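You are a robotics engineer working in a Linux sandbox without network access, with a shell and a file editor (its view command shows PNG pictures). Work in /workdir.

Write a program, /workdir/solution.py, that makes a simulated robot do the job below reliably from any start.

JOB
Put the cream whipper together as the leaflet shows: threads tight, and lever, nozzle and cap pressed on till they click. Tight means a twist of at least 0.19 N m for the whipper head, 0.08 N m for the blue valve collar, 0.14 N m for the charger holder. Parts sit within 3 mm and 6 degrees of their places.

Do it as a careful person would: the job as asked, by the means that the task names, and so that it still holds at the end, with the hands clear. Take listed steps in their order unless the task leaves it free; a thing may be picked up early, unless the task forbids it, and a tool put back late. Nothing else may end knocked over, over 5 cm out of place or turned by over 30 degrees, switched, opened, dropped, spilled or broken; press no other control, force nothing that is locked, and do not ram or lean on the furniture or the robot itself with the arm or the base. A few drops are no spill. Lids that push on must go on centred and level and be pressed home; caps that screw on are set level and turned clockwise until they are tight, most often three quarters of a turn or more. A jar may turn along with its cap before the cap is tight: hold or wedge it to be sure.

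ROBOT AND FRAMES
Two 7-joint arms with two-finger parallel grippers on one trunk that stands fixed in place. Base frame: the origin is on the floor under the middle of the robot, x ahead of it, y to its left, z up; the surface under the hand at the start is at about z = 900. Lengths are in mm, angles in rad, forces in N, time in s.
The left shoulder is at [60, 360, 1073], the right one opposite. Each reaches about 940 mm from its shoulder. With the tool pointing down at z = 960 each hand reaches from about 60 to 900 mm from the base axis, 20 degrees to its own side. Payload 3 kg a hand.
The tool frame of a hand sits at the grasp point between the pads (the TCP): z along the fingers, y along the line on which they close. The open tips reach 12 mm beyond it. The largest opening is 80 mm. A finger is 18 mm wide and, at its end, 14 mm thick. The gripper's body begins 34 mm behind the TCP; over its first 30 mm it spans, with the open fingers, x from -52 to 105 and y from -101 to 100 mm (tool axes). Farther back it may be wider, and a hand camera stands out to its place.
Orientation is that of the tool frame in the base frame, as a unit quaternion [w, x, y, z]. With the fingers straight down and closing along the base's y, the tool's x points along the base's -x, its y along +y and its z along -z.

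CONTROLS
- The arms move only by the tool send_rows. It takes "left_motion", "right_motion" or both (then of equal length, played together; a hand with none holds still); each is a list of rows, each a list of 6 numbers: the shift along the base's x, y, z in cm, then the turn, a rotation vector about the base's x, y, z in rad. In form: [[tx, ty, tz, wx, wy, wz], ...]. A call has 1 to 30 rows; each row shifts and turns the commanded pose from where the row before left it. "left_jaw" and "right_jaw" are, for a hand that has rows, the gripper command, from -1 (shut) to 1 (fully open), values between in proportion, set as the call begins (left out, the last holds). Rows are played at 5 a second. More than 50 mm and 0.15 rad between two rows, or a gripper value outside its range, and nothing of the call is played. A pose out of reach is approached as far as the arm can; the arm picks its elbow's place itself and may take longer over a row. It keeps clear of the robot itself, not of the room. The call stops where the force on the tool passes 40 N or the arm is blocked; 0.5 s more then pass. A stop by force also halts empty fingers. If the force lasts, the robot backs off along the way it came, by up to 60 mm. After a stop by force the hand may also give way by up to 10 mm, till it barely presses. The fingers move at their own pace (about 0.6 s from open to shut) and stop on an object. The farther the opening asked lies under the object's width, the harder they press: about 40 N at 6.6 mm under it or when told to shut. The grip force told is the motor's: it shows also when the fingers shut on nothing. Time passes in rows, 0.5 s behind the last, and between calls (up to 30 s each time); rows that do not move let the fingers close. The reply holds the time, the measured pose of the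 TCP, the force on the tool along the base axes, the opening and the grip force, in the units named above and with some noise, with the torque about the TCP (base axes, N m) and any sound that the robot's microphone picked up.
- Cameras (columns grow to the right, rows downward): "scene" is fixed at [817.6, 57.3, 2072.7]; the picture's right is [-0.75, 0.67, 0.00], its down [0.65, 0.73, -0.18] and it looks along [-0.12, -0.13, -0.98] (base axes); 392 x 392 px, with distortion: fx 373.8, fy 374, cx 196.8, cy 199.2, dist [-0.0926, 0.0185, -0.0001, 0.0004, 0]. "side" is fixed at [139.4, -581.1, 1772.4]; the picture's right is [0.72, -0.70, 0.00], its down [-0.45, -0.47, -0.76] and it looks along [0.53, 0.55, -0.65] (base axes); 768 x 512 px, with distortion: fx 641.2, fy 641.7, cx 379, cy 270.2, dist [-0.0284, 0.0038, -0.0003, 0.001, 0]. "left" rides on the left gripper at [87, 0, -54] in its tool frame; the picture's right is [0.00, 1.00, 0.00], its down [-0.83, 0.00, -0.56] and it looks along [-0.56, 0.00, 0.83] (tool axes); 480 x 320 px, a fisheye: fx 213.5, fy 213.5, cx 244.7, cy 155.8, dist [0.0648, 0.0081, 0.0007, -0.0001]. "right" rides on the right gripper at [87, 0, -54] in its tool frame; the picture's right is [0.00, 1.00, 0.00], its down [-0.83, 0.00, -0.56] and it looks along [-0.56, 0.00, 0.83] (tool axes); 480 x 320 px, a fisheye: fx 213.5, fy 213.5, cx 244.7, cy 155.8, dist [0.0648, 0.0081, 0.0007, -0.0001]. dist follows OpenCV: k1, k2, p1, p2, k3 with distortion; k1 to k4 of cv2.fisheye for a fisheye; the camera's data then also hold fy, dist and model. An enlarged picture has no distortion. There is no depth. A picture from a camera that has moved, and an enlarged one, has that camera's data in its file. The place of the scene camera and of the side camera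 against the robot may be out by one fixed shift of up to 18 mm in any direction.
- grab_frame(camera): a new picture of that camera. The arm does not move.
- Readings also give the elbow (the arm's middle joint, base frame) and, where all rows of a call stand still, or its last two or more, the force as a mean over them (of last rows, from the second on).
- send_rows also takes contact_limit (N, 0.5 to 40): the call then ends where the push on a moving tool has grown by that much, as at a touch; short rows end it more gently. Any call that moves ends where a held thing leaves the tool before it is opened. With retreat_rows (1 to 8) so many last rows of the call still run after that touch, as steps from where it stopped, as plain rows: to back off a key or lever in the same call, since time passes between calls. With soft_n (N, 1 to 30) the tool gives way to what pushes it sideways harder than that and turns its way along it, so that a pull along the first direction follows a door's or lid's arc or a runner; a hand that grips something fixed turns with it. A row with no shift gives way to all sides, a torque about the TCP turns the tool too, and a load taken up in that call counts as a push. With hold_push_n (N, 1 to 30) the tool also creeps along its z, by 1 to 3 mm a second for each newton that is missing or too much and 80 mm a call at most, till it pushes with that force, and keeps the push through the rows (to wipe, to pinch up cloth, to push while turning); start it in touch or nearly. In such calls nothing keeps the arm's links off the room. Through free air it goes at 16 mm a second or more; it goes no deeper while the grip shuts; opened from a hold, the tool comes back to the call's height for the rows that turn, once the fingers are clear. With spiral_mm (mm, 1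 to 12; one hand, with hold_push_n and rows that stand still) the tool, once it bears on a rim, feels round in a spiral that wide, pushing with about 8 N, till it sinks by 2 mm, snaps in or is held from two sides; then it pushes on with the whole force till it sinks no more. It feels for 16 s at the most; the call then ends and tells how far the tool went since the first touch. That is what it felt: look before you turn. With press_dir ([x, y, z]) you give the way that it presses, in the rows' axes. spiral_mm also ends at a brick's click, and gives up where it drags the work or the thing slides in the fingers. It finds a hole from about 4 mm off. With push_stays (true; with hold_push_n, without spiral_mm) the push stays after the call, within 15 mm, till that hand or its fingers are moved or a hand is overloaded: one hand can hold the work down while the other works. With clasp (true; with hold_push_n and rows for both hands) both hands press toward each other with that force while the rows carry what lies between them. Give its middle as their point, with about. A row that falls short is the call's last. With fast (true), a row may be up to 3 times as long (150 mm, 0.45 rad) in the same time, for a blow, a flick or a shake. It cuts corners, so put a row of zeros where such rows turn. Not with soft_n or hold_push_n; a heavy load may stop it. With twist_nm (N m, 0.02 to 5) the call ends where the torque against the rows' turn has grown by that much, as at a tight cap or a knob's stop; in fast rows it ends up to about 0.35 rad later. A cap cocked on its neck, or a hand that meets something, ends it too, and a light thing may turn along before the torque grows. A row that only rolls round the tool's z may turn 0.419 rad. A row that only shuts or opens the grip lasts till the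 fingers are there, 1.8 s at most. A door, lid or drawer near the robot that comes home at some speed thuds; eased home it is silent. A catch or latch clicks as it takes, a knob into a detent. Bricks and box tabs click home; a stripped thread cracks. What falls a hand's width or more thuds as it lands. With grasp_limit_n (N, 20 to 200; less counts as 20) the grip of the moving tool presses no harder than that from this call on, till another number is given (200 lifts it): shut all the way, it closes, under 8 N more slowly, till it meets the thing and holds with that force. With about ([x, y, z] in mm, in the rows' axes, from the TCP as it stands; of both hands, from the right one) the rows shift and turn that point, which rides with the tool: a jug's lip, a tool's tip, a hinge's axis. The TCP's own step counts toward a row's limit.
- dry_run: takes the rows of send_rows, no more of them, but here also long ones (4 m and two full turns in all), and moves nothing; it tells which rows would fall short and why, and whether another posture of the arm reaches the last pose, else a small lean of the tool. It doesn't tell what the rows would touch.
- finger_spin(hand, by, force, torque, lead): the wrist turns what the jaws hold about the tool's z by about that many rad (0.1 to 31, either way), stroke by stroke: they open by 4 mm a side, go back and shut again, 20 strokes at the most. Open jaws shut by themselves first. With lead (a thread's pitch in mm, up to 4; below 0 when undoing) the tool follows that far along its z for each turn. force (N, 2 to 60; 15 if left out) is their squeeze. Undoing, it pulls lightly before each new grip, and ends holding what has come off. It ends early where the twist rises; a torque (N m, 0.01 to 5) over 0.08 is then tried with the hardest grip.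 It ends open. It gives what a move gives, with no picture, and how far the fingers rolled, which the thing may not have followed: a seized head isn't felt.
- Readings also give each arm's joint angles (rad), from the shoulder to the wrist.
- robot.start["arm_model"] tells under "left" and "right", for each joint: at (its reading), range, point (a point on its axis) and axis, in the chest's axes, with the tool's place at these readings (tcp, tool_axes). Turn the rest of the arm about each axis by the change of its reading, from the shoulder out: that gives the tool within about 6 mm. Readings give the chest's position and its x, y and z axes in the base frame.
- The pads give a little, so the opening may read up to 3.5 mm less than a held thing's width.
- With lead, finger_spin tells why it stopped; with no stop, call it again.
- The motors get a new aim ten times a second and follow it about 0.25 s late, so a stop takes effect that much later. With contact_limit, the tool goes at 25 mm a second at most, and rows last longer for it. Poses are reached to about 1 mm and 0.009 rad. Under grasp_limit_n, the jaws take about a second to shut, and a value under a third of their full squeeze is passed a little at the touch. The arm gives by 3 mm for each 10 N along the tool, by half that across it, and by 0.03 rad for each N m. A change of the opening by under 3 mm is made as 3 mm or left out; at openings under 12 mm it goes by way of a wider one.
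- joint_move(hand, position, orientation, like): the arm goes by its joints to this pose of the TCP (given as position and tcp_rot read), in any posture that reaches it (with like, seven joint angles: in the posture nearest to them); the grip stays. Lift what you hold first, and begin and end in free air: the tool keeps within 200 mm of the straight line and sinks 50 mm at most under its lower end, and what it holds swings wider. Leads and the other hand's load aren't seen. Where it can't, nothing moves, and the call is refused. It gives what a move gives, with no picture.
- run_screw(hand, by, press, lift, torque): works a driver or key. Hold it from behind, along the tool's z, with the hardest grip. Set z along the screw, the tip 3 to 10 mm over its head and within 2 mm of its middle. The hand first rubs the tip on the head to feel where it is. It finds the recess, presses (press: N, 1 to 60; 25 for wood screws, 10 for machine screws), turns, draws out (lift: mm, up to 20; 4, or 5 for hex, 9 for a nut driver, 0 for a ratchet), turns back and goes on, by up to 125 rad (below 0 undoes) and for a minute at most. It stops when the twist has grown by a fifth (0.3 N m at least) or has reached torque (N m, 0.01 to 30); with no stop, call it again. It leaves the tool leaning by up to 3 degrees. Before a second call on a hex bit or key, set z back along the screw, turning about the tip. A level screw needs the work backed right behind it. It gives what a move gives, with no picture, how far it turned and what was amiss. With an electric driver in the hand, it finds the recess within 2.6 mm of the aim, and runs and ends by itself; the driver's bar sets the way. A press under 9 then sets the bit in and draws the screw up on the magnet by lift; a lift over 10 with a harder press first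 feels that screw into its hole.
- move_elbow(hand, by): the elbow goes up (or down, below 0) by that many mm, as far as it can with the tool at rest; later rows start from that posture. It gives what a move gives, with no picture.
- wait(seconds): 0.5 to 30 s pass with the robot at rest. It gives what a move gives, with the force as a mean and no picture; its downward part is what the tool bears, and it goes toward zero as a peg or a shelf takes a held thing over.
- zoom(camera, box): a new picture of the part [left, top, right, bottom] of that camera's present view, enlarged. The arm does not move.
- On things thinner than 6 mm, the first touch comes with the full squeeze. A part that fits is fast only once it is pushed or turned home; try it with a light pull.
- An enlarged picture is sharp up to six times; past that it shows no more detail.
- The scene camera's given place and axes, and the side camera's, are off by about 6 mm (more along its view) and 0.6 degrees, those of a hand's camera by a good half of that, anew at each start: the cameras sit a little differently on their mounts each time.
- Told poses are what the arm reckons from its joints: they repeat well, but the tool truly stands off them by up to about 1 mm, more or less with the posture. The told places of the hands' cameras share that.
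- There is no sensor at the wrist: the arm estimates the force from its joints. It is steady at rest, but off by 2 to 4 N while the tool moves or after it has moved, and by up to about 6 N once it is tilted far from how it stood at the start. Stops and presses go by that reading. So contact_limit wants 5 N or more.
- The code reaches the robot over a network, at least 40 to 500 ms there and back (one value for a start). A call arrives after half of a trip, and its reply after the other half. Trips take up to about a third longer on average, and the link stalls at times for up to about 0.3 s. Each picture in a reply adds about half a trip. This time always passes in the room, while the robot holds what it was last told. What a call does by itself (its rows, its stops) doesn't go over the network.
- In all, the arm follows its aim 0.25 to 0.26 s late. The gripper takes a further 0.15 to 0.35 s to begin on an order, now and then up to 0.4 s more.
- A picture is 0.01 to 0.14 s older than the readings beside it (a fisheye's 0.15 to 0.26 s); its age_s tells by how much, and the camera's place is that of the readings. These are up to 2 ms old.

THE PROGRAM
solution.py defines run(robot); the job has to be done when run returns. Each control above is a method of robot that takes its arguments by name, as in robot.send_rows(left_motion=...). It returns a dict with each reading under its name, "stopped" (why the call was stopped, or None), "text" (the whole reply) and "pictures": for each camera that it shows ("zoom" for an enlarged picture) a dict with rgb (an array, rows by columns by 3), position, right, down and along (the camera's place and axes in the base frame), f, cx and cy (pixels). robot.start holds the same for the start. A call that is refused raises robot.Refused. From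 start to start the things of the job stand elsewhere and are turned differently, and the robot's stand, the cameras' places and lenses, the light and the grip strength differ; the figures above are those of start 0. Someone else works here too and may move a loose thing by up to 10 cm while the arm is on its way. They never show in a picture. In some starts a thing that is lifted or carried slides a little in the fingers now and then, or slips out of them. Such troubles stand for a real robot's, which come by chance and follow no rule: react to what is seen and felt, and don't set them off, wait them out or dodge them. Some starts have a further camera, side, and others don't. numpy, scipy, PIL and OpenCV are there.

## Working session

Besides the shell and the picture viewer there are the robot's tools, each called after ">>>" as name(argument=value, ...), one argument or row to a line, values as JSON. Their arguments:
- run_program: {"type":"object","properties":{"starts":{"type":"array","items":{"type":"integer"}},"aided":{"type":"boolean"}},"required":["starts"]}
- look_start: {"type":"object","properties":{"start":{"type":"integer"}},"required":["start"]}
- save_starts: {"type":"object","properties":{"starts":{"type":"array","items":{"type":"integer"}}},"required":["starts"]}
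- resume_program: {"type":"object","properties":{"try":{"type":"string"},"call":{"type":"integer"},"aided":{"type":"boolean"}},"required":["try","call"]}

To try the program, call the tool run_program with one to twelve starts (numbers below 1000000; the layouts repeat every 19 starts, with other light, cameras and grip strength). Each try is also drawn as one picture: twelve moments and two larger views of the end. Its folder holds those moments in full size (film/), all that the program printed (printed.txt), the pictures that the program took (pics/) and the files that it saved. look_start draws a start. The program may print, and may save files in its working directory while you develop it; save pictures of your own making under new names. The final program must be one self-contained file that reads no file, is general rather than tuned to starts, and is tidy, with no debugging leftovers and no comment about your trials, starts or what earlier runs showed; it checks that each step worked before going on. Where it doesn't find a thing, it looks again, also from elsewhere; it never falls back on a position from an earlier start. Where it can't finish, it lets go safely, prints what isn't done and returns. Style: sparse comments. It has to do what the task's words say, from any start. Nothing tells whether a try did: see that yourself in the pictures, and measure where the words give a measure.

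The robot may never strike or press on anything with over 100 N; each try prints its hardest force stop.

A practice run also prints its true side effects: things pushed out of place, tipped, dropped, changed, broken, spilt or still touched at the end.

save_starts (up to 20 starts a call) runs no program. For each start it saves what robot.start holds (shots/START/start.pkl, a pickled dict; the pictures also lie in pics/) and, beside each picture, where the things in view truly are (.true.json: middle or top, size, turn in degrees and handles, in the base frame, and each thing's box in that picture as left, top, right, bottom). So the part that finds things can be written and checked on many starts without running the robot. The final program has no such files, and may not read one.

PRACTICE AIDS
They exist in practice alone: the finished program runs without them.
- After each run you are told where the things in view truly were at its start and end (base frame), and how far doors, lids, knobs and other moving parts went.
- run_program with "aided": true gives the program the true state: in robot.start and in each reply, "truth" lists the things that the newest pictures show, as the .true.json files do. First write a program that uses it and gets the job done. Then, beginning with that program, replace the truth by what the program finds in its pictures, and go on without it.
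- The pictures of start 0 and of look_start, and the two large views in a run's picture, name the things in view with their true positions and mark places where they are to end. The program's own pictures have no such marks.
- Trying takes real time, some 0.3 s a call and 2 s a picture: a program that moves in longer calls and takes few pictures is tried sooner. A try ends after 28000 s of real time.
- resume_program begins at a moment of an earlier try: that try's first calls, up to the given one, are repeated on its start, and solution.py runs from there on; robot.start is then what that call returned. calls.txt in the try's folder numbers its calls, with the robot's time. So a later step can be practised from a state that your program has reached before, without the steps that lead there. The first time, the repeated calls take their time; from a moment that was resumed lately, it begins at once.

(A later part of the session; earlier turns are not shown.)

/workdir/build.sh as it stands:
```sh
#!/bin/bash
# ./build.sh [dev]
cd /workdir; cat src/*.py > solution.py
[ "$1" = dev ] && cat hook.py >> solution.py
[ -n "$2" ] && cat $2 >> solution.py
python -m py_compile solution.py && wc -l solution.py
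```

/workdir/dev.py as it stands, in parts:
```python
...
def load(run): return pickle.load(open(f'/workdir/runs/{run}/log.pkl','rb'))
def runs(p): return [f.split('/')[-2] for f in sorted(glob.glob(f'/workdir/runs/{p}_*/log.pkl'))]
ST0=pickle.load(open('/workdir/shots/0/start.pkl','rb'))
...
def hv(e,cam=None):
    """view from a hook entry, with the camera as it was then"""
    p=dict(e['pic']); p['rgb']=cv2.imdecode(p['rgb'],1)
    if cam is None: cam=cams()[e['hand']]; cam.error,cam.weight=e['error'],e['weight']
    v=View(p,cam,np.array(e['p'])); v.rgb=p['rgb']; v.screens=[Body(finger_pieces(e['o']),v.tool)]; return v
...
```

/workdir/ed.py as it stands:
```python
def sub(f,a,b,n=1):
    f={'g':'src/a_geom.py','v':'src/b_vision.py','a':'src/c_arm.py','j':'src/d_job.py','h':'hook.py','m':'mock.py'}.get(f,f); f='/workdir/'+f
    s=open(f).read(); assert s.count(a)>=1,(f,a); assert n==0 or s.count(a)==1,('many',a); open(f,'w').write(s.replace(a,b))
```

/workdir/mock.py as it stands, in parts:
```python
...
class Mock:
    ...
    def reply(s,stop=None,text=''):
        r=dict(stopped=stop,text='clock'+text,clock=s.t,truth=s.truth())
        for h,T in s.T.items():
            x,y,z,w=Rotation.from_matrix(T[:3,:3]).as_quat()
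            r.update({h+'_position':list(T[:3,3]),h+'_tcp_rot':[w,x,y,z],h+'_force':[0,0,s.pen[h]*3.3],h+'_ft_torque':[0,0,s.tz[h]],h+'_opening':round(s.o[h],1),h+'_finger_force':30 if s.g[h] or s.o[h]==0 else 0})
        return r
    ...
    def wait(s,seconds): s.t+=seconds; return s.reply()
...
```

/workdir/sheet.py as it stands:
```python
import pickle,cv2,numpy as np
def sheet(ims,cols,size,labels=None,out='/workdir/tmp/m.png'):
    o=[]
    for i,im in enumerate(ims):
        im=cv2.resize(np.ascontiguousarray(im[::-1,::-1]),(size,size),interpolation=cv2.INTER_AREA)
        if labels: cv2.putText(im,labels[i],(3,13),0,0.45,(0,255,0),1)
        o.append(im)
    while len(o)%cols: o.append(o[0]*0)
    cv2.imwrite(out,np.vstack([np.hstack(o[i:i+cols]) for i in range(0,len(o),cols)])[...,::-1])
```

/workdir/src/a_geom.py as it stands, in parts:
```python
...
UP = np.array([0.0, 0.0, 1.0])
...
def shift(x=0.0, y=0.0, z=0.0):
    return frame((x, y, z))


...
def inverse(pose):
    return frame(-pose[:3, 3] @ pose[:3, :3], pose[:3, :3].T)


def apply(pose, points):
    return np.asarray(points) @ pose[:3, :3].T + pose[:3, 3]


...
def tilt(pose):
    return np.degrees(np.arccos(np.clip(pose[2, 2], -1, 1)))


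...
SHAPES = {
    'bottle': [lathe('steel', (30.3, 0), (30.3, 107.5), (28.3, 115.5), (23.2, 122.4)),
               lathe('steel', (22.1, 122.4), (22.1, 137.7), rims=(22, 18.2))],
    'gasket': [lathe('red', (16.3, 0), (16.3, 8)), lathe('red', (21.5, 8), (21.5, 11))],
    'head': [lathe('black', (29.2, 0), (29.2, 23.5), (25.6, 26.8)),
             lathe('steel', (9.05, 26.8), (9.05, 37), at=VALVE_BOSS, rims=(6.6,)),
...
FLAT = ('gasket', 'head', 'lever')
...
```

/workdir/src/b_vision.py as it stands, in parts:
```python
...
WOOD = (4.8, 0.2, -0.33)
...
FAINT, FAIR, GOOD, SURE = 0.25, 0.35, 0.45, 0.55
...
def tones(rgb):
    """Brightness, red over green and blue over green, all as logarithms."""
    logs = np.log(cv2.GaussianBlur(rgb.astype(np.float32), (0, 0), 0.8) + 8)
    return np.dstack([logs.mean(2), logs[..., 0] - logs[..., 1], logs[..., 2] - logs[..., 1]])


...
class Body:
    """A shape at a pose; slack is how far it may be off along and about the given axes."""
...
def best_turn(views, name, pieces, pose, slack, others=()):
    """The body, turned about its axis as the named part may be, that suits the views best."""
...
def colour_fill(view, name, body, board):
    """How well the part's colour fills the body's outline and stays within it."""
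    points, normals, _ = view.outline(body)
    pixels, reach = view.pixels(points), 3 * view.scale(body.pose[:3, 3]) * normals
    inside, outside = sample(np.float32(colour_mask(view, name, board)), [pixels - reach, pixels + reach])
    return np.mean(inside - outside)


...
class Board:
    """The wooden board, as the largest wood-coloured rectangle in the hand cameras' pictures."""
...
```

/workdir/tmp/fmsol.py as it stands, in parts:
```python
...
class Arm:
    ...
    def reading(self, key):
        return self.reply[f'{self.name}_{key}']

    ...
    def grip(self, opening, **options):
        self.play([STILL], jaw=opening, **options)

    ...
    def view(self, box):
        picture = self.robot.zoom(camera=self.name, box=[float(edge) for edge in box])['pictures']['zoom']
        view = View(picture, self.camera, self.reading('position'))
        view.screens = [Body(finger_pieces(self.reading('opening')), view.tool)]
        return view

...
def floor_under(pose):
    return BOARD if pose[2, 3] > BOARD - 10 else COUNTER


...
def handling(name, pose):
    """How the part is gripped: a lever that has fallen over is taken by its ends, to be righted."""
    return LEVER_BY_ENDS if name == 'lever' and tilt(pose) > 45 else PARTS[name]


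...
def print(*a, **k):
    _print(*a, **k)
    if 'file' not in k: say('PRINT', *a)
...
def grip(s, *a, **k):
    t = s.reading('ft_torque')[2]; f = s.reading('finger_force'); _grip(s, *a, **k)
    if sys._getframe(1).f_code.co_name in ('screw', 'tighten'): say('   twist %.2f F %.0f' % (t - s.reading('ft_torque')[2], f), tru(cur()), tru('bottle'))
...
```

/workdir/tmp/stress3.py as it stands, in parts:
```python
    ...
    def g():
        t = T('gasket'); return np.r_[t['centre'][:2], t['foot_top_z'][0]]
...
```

```bash
cd /workdir; export PYTHONPATH=.:$PYTHONPATH OMP_NUM_THREADS=1 OPENBLAS_NUM_THREADS=1; python - <<'E'
from ed import sub
sub('g', """where it is gripped; width: its width there.
Part = namedtuple('Part', 'seat rest entered pinch width')
PARTS = {
    'gasket': Part((0, 0, 130), 0, 7.5, (0, 0, 9), 43),""", """where it is gripped; width: its width there;
# gap: how much wider the jaws are on their way to it; aside: how far off its axis they shut.
# The soft gasket is taken by its wall, with one finger in its bore, so that it stays round.
Part = namedtuple('Part', 'seat rest entered pinch width gap aside', defaults=(16, 0))
PARTS = {
    'gasket': Part((0, 0, 130), 0, 7.5, (0, 0, 11.7), 11.7, 5, 15.5),""")
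sub('a', """        if self.load == 'gasket':
            # The soft ring's push on the fingers flickers, so a low reading is taken again.
            if self.reading('finger_force') <= 0.8:
                self.reply.update(self.robot.wait(seconds=0.5))
            return self.reading('finger_force') > 0.8
""", "")
sub('a', '''"""Grips the thing; the soft gasket is only squeezed a little."""''', '''"""Grips the thing; the gasket lightly, or the finger would wedge in its bore."""''')
sub('a', "self.grip(27 if name == 'gasket' else 0, grasp_limit_n=200)", "self.grip(0, grasp_limit_n=20 if name == 'gasket' else 200)")
sub('j', '''def grasps(name, pose):''', '''def opening_for(name, pose):
    part = handling(name, pose)
    return part.width + part.gap


def grasps(name, pose):''')
sub('j', "yaw, slant, floor_under(pose))\n        yield", "yaw, slant, floor_under(pose)) @ shift(y=part.aside)\n        yield")
sub('j', "handling(name, pose).width + 16", "opening_for(name, pose)")
sub('j', "handling(name, self.loose[name].pose).width + 16", "opening_for(name, self.loose[name].pose)")
sub('j', "handling(name, seen.pose).width + 16", "opening_for(name, seen.pose)")
sub('j', "if quality < FAINT and name != 'gasket':", "if quality < FAINT:")
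sub('j', "(7 if name == 'lever' else 12)", "(7 if name in FLAT else 12)")
sub('j', "abs(excess) > 2.5", "abs(excess) > 3")
sub('v', """    wood = np.median(view.tones[on_board & (red - blue > 0.25)], axis=0) if on_board.any() else WOOD
""", """    bare = on_board & (red - blue > 0.25)
    wood = np.median(view.tones[bare], axis=0) if bare.any() else WOOD
""")
sub('m', "                if len(l) and np.ptp(l[:,1])>w:\n                    s.g[h]=n; s.o[h]=27 if n=='gasket' else np.ptp(l[:,1])-1;",
 "                if n=='gasket' and len(l) and old<20: c=apply(inverse(T),p[:3,3]+UP*9)[1]; l=np.array([[0,c+9.6,0],[0,c+21.4,0]])\n                if len(l) and np.ptp(l[:,1])>w:\n                    s.g[h]=n; s.o[h]=np.ptp(l[:,1])-1;")
sub('m', "s.o[h]=27*(n=='gasket')", "s.o[h]=0")
sub('m', "(5 if n=='gasket' else", "(2.5 if n=='gasket' else")
E
./build.sh dev; cat lv.py | head -40; cat dev.py | head -40
```

```text
1547 solution.py
import sys,re,glob
for f in sorted(glob.glob(f'runs/{sys.argv[1]}*/log.txt')):
    o=[];go=False
    for l in open(f):
        w=l.split()
        if len(w)<2: continue
        go|=w[1]=='PLAN'
        if not go: continue
        if w[1]=='STAGED': o.append('\n  DROP %s %s %s'%tuple(w[-3:]))
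        elif w[1]=='found':
            m=re.search(r'tilt (\d+)/true (\d+)',l); o.append('f'+w[3][2:]+('(%s/%s)'%m.groups() if m and abs(int(m[1])-int(m[2]))>15 else ''))
        elif w[1]=='PLAN': o.append('P%s,%s,%s'%(w[3][0],w[5],w[7]))
        elif w[1]=='gripped': o.append('g'+w[5])
        elif w[1]=='cleared': o.append('>'+w[-1]+';')
        elif w[1]=='PRINT' and 'another side' not in l: o.append('['+' '.join(w[3:7])+']')
        elif 'leant' in l: o.append('LEANT')
    print(f[5:-8],*o)
import pickle,glob,sys,time,numpy as np,cv2
np.set_printoptions(precision=2,suppress=True,linewidth=200)
for f in sorted(glob.glob('/workdir/src/*.py')): exec(compile(open(f).read(),f,'exec'))
from sheet import sheet
def qpose(p,q): return frame(p,Rotation.from_quat([*q[1:],q[0]]).as_matrix())
def true_poses(truth):
    o={}
    for t in truth:
        n=t['name'].split()[-1]
        if n in SHAPES:
            T=shift(*t['centre'][:2],t['foot_top_z'][0])@turn(z=t['yaw']+90)
            if n=='lever': T=T@shift(18.65)
            o[n]=T
    return o
MOUNT0=frame((87,0,-54),np.array([[0,1,0],[-0.8276,0,-0.5613],[-0.5613,0,0.8276]]).T)
def load(run): return pickle.load(open(f'/workdir/runs/{run}/log.pkl','rb'))
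def runs(p): return [f.split('/')[-2] for f in sorted(glob.glob(f'/workdir/runs/{p}_*/log.pkl'))]
ST0=pickle.load(open('/workdir/shots/0/start.pkl','rb'))
def cams(): return {h:Camera(ST0['pictures'][h]) for h in('left','right')}
def mkview(e,C):
    v=View(e['pic'],C[e['hand']],np.array(e['p'])); v.rgb=e['pic']['rgb']; v.screens=[Body(finger_pieces(e['o']),v.tool)]; return v
def draw(v,*bodies):
    im=v.rgb.copy()
    for b in bodies:
        oth=[o for o in bodies if o is not b]
        p,n,c=v.outline(b,oth)
        for u in v.pixels(p): cv2.circle(im,tuple((u*16).astype(int).tolist()),14,(0,255,0),-1,cv2.LINE_AA,4)
    return im
def calibrated(L):
    C=cams()
    for h,ns in(('left',('collar','gasket')),('right',('lever','holder','cap'))):
        for e in L:
            if e['hand']==h and e['n'] in ns and (e['tag']=='pre' or e['tag']=='after' and e['n']=='gasket' or e['tag']=='lifted' and e['n'] in('collar','lever','cap')):
                T=true_poses(e['truth'])
                if e['n'] in T: fit([mkview(e,C)],Body(SHAPES[e['n']],T[e['n']],(1.5,1.5,0.3,0,0,0) if not C[h].calibrated else (.6,.6,.3,0,0,0)),calibrate=True)
    return C
SEATS=dict(valve=shift(*VALVE_BOSS,25),collar=shift(*VALVE_BOSS,26.5),lever=shift(*PIN,26.5),charger=shift(*CHARGER_BOSS,25),holder=shift(*CHARGER_BOSS,26.5),nozzle=shift(*VALVE_BOSS,54.5),cap=shift(*VALVE_BOSS,90))
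GRIP=dict(gasket=15,head=21,valve=27,collar=26,lever=14,charger=52,holder=58,nozzle=26,cap=14)
def hv(e,cam=None):
    """view from a hook entry, with the camera as it was then"""
```

```bash
cd /workdir; export PYTHONPATH=.:$PYTHONPATH OMP_NUM_THREADS=1 OPENBLAS_NUM_THREADS=1; diff -r tmp/src025 src | grep -c '^[<>]'; sed -n 39,60p dev.py | cut -c1-220; cat > tmp/seatchk.py <<'E'
from dev import *
for r in runs('024') + runs('021'):
    L = load(r); out = []
    board = Board([ST0['pictures'][h] for h in ('left', 'right')])
    for want in ([], ['gasket']):
        es = [e for e in L if 'inspect' in e['tag'] and e['done'] == want]
        es = es[:2] if want else es[-2:]
        if len(es) < 2: continue
        vs = [hv(e) for e in es]; w = Body(SHAPES['bottle'], es[0]['whipper'])
        b = best_turn(vs, 'gasket', SHAPES['gasket'], w.pose @ shift(z=132), (2, 2, 4, 3, 3), [w])
        out.append('%s q%.2f fill %s t%.0f off %s' % ('seated' if want else 'bare', b.quality, np.array([colour_fill(v, 'gasket', b, board) for v in vs]), tilt(b.pose), (inverse(w.pose) @ b.pose)[:3, 3].round(1)))
    print(r[-3:], *out, sep=' | ')
E
timeout 550 python tmp/seatchk.py
```

```text
39
def hv(e,cam=None):
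    """view from a hook entry, with the camera as it was then"""
    p=dict(e['pic']); p['rgb']=cv2.imdecode(p['rgb'],1)
    if cam is None: cam=cams()[e['hand']]; cam.error,cam.weight=e['error'],e['weight']
    v=View(p,cam,np.array(e['p'])); v.rgb=p['rgb']; v.screens=[Body(finger_pieces(e['o']),v.tool)]; return v
def asm(done): return SHAPES['bottle']+[p for n in done for p in placed(SHAPES[n],shift(*PARTS[n].seat))]
def tagged(L,*tags): return [e for e in L if all(t in e['tag'] for t in tags)]
def tr(e,n): return next(t for t in e['truth'] if t['name'].endswith(n))
def board_of(e):
    b=Board.__new__(Board); b.pose=shift(*tr(e,'board')['centre'][:2],BOARD); b.half=np.array([155,390]); return b
136 | bare q0.66 fill [0. 0.] t7 off [  2.7  -0.8 127.1] | seated q0.95 fill [1. 1.] t1 off [  0.3  -0.6 128.9]
137 | bare q0.78 fill [0. 0.] t3 off [  0.2  -1.2 129.8] | seated q0.97 fill [1. 1.] t2 off [ -0.4  -1.7 130.8]
138 | bare q0.58 fill [0. 0.] t5 off [ -0.5  -4.8 132. ] | seated q0.97 fill [1. 1.] t1 off [  0.1   0.5 129.5]
139 | bare q0.59 fill [0. 0.] t3 off [ -0.3  -1.7 131.2] | seated q0.96 fill [1. 1.] t1 off [ -0.3  -0.6 130.4]
140 | bare q0.68 fill [0. 0.] t4 off [ -0.   -3.4 132.3] | seated q0.99 fill [1. 1.] t1 off [ -0.2  -0.1 129.4]
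141 | bare q0.73 fill [0. 0.] t3 off [  0.6  -1.  129. ] | seated q0.95 fill [1. 1.] t0 off [ -0.4   0.1 129.7]
142 | bare q0.43 fill [0. 0.] t3 off [ -0.6  -2.2 128.5] | seated q0.97 fill [1. 1.] t1 off [  0.1  -0.2 129.4]
143 | bare q0.52 fill [0. 0.] t4 off [  2.3   1.3 128.2] | seated q0.98 fill [1. 1.] t0 off [ -0.6  -0.4 130.3]
144 | bare q0.80 fill [0. 0.] t3 off [ -1.7   0.5 128.9] | seated q0.96 fill [1. 1.] t1 off [ -1.   -0.3 130.3]
145 | bare q0.67 fill [0. 0.] t3 off [ -2.    1.5 127.8] | seated q0.99 fill [1. 1.] t0 off [  0.1  -0.2 129.4]
146 | bare q0.61 fill [ 0.   -0.04] t3 off [ -0.5  -0.5 128.7] | seated q0.97 fill [1. 1.] t1 off [ -0.6  -0.5 130.2]
147 | bare q0.48 fill [0. 0.] t3 off [ -2.2  -1.2 127.3] | seated q0.96 fill [1. 1.] t2 off [ -0.7  -1.  130.5]
101 | bare q0.38 fill [0. 0.] t1 off [ -1.1   2.6 125.4] | seated q1.00 fill [1. 1.] t1 off [ -0.1   0.5 129.6]
111 | bare q0.69 fill [0. 0.] t3 off [ -1.4  -0.1 127.6] | seated q1.00 fill [1. 1.] t1 off [ -0.8  -0.2 130.1]
112 | bare q0.76 fill [0. 0.] t3 off [  0.6  -2.4 128.2] | seated q0.96 fill [1. 1.] t1 off [ -0.3  -0.8 130.2]
113 | bare q0.12 fill [0. 0.] t0 off [ -1.3   1.4 125.9] | seated q0.97 fill [1. 1.] t1 off [ -0.8   0.2 129.6]
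114 | bare q0.70 fill [0. 0.] t3 off [  0.7   1.2 130.7] | seated q0.95 fill [1. 1.] t1 off [  0.    0.4 129.5]
115 | bare q0.74 fill [0. 0.] t3 off [ -1.2  -0.2 128.2] | seated q0.97 fill [1. 1.] t1 off [ -0.   -0.4 130.4]
116 | bare q0.70 fill [0. 0.] t3 off [  1.4   1.5 131.2] | seated q0.99 fill [1. 1.] t1 off [  0.5  -0.4 129.5]
117 | bare q0.70 fill [0. 0.] t5 off [ -0.3  -4.3 131.5] | seated q1.00 fill [1. 1.] t1 off [  0.5   0.3 129.2]
118 | bare q0.33 fill [0. 0.] t1 off [ -0.8   0.4 127.8] | seated q0.97 fill [1. 1.] t1 off [ -0.6  -1.  130.7]
119 | bare q0.68 fill [0. 0.] t3 off [  0.9   0.5 132.2] | seated q0.97 fill [1. 1.] t1 off [  0.5  -0.2 129.5]
120 | bare q0.27 fill [0. 0.] t1 off [ -0.7   0.8 128.8] | seated q1.00 fill [1. 1.] t0 off [  0.3   0.4 129.7]
121 | bare q0.69 fill [0. 0.] t4 off [ -1.2  -1.5 129.9] | seated q1.00 fill [1. 1.] t0 off [ -0.5   0.2 130.6]
```

```bash
cd /workdir; wc -l src/*.py; cat build.sh
```

```text
  169 src/a_geom.py
  423 src/b_vision.py
  221 src/c_arm.py
  636 src/d_job.py
 1449 total
#!/bin/bash
# ./build.sh [dev]
cd /workdir; cat src/*.py > solution.py
[ "$1" = dev ] && cat hook.py >> solution.py
[ -n "$2" ] && cat $2 >> solution.py
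python -m py_compile solution.py && wc -l solution.py
```

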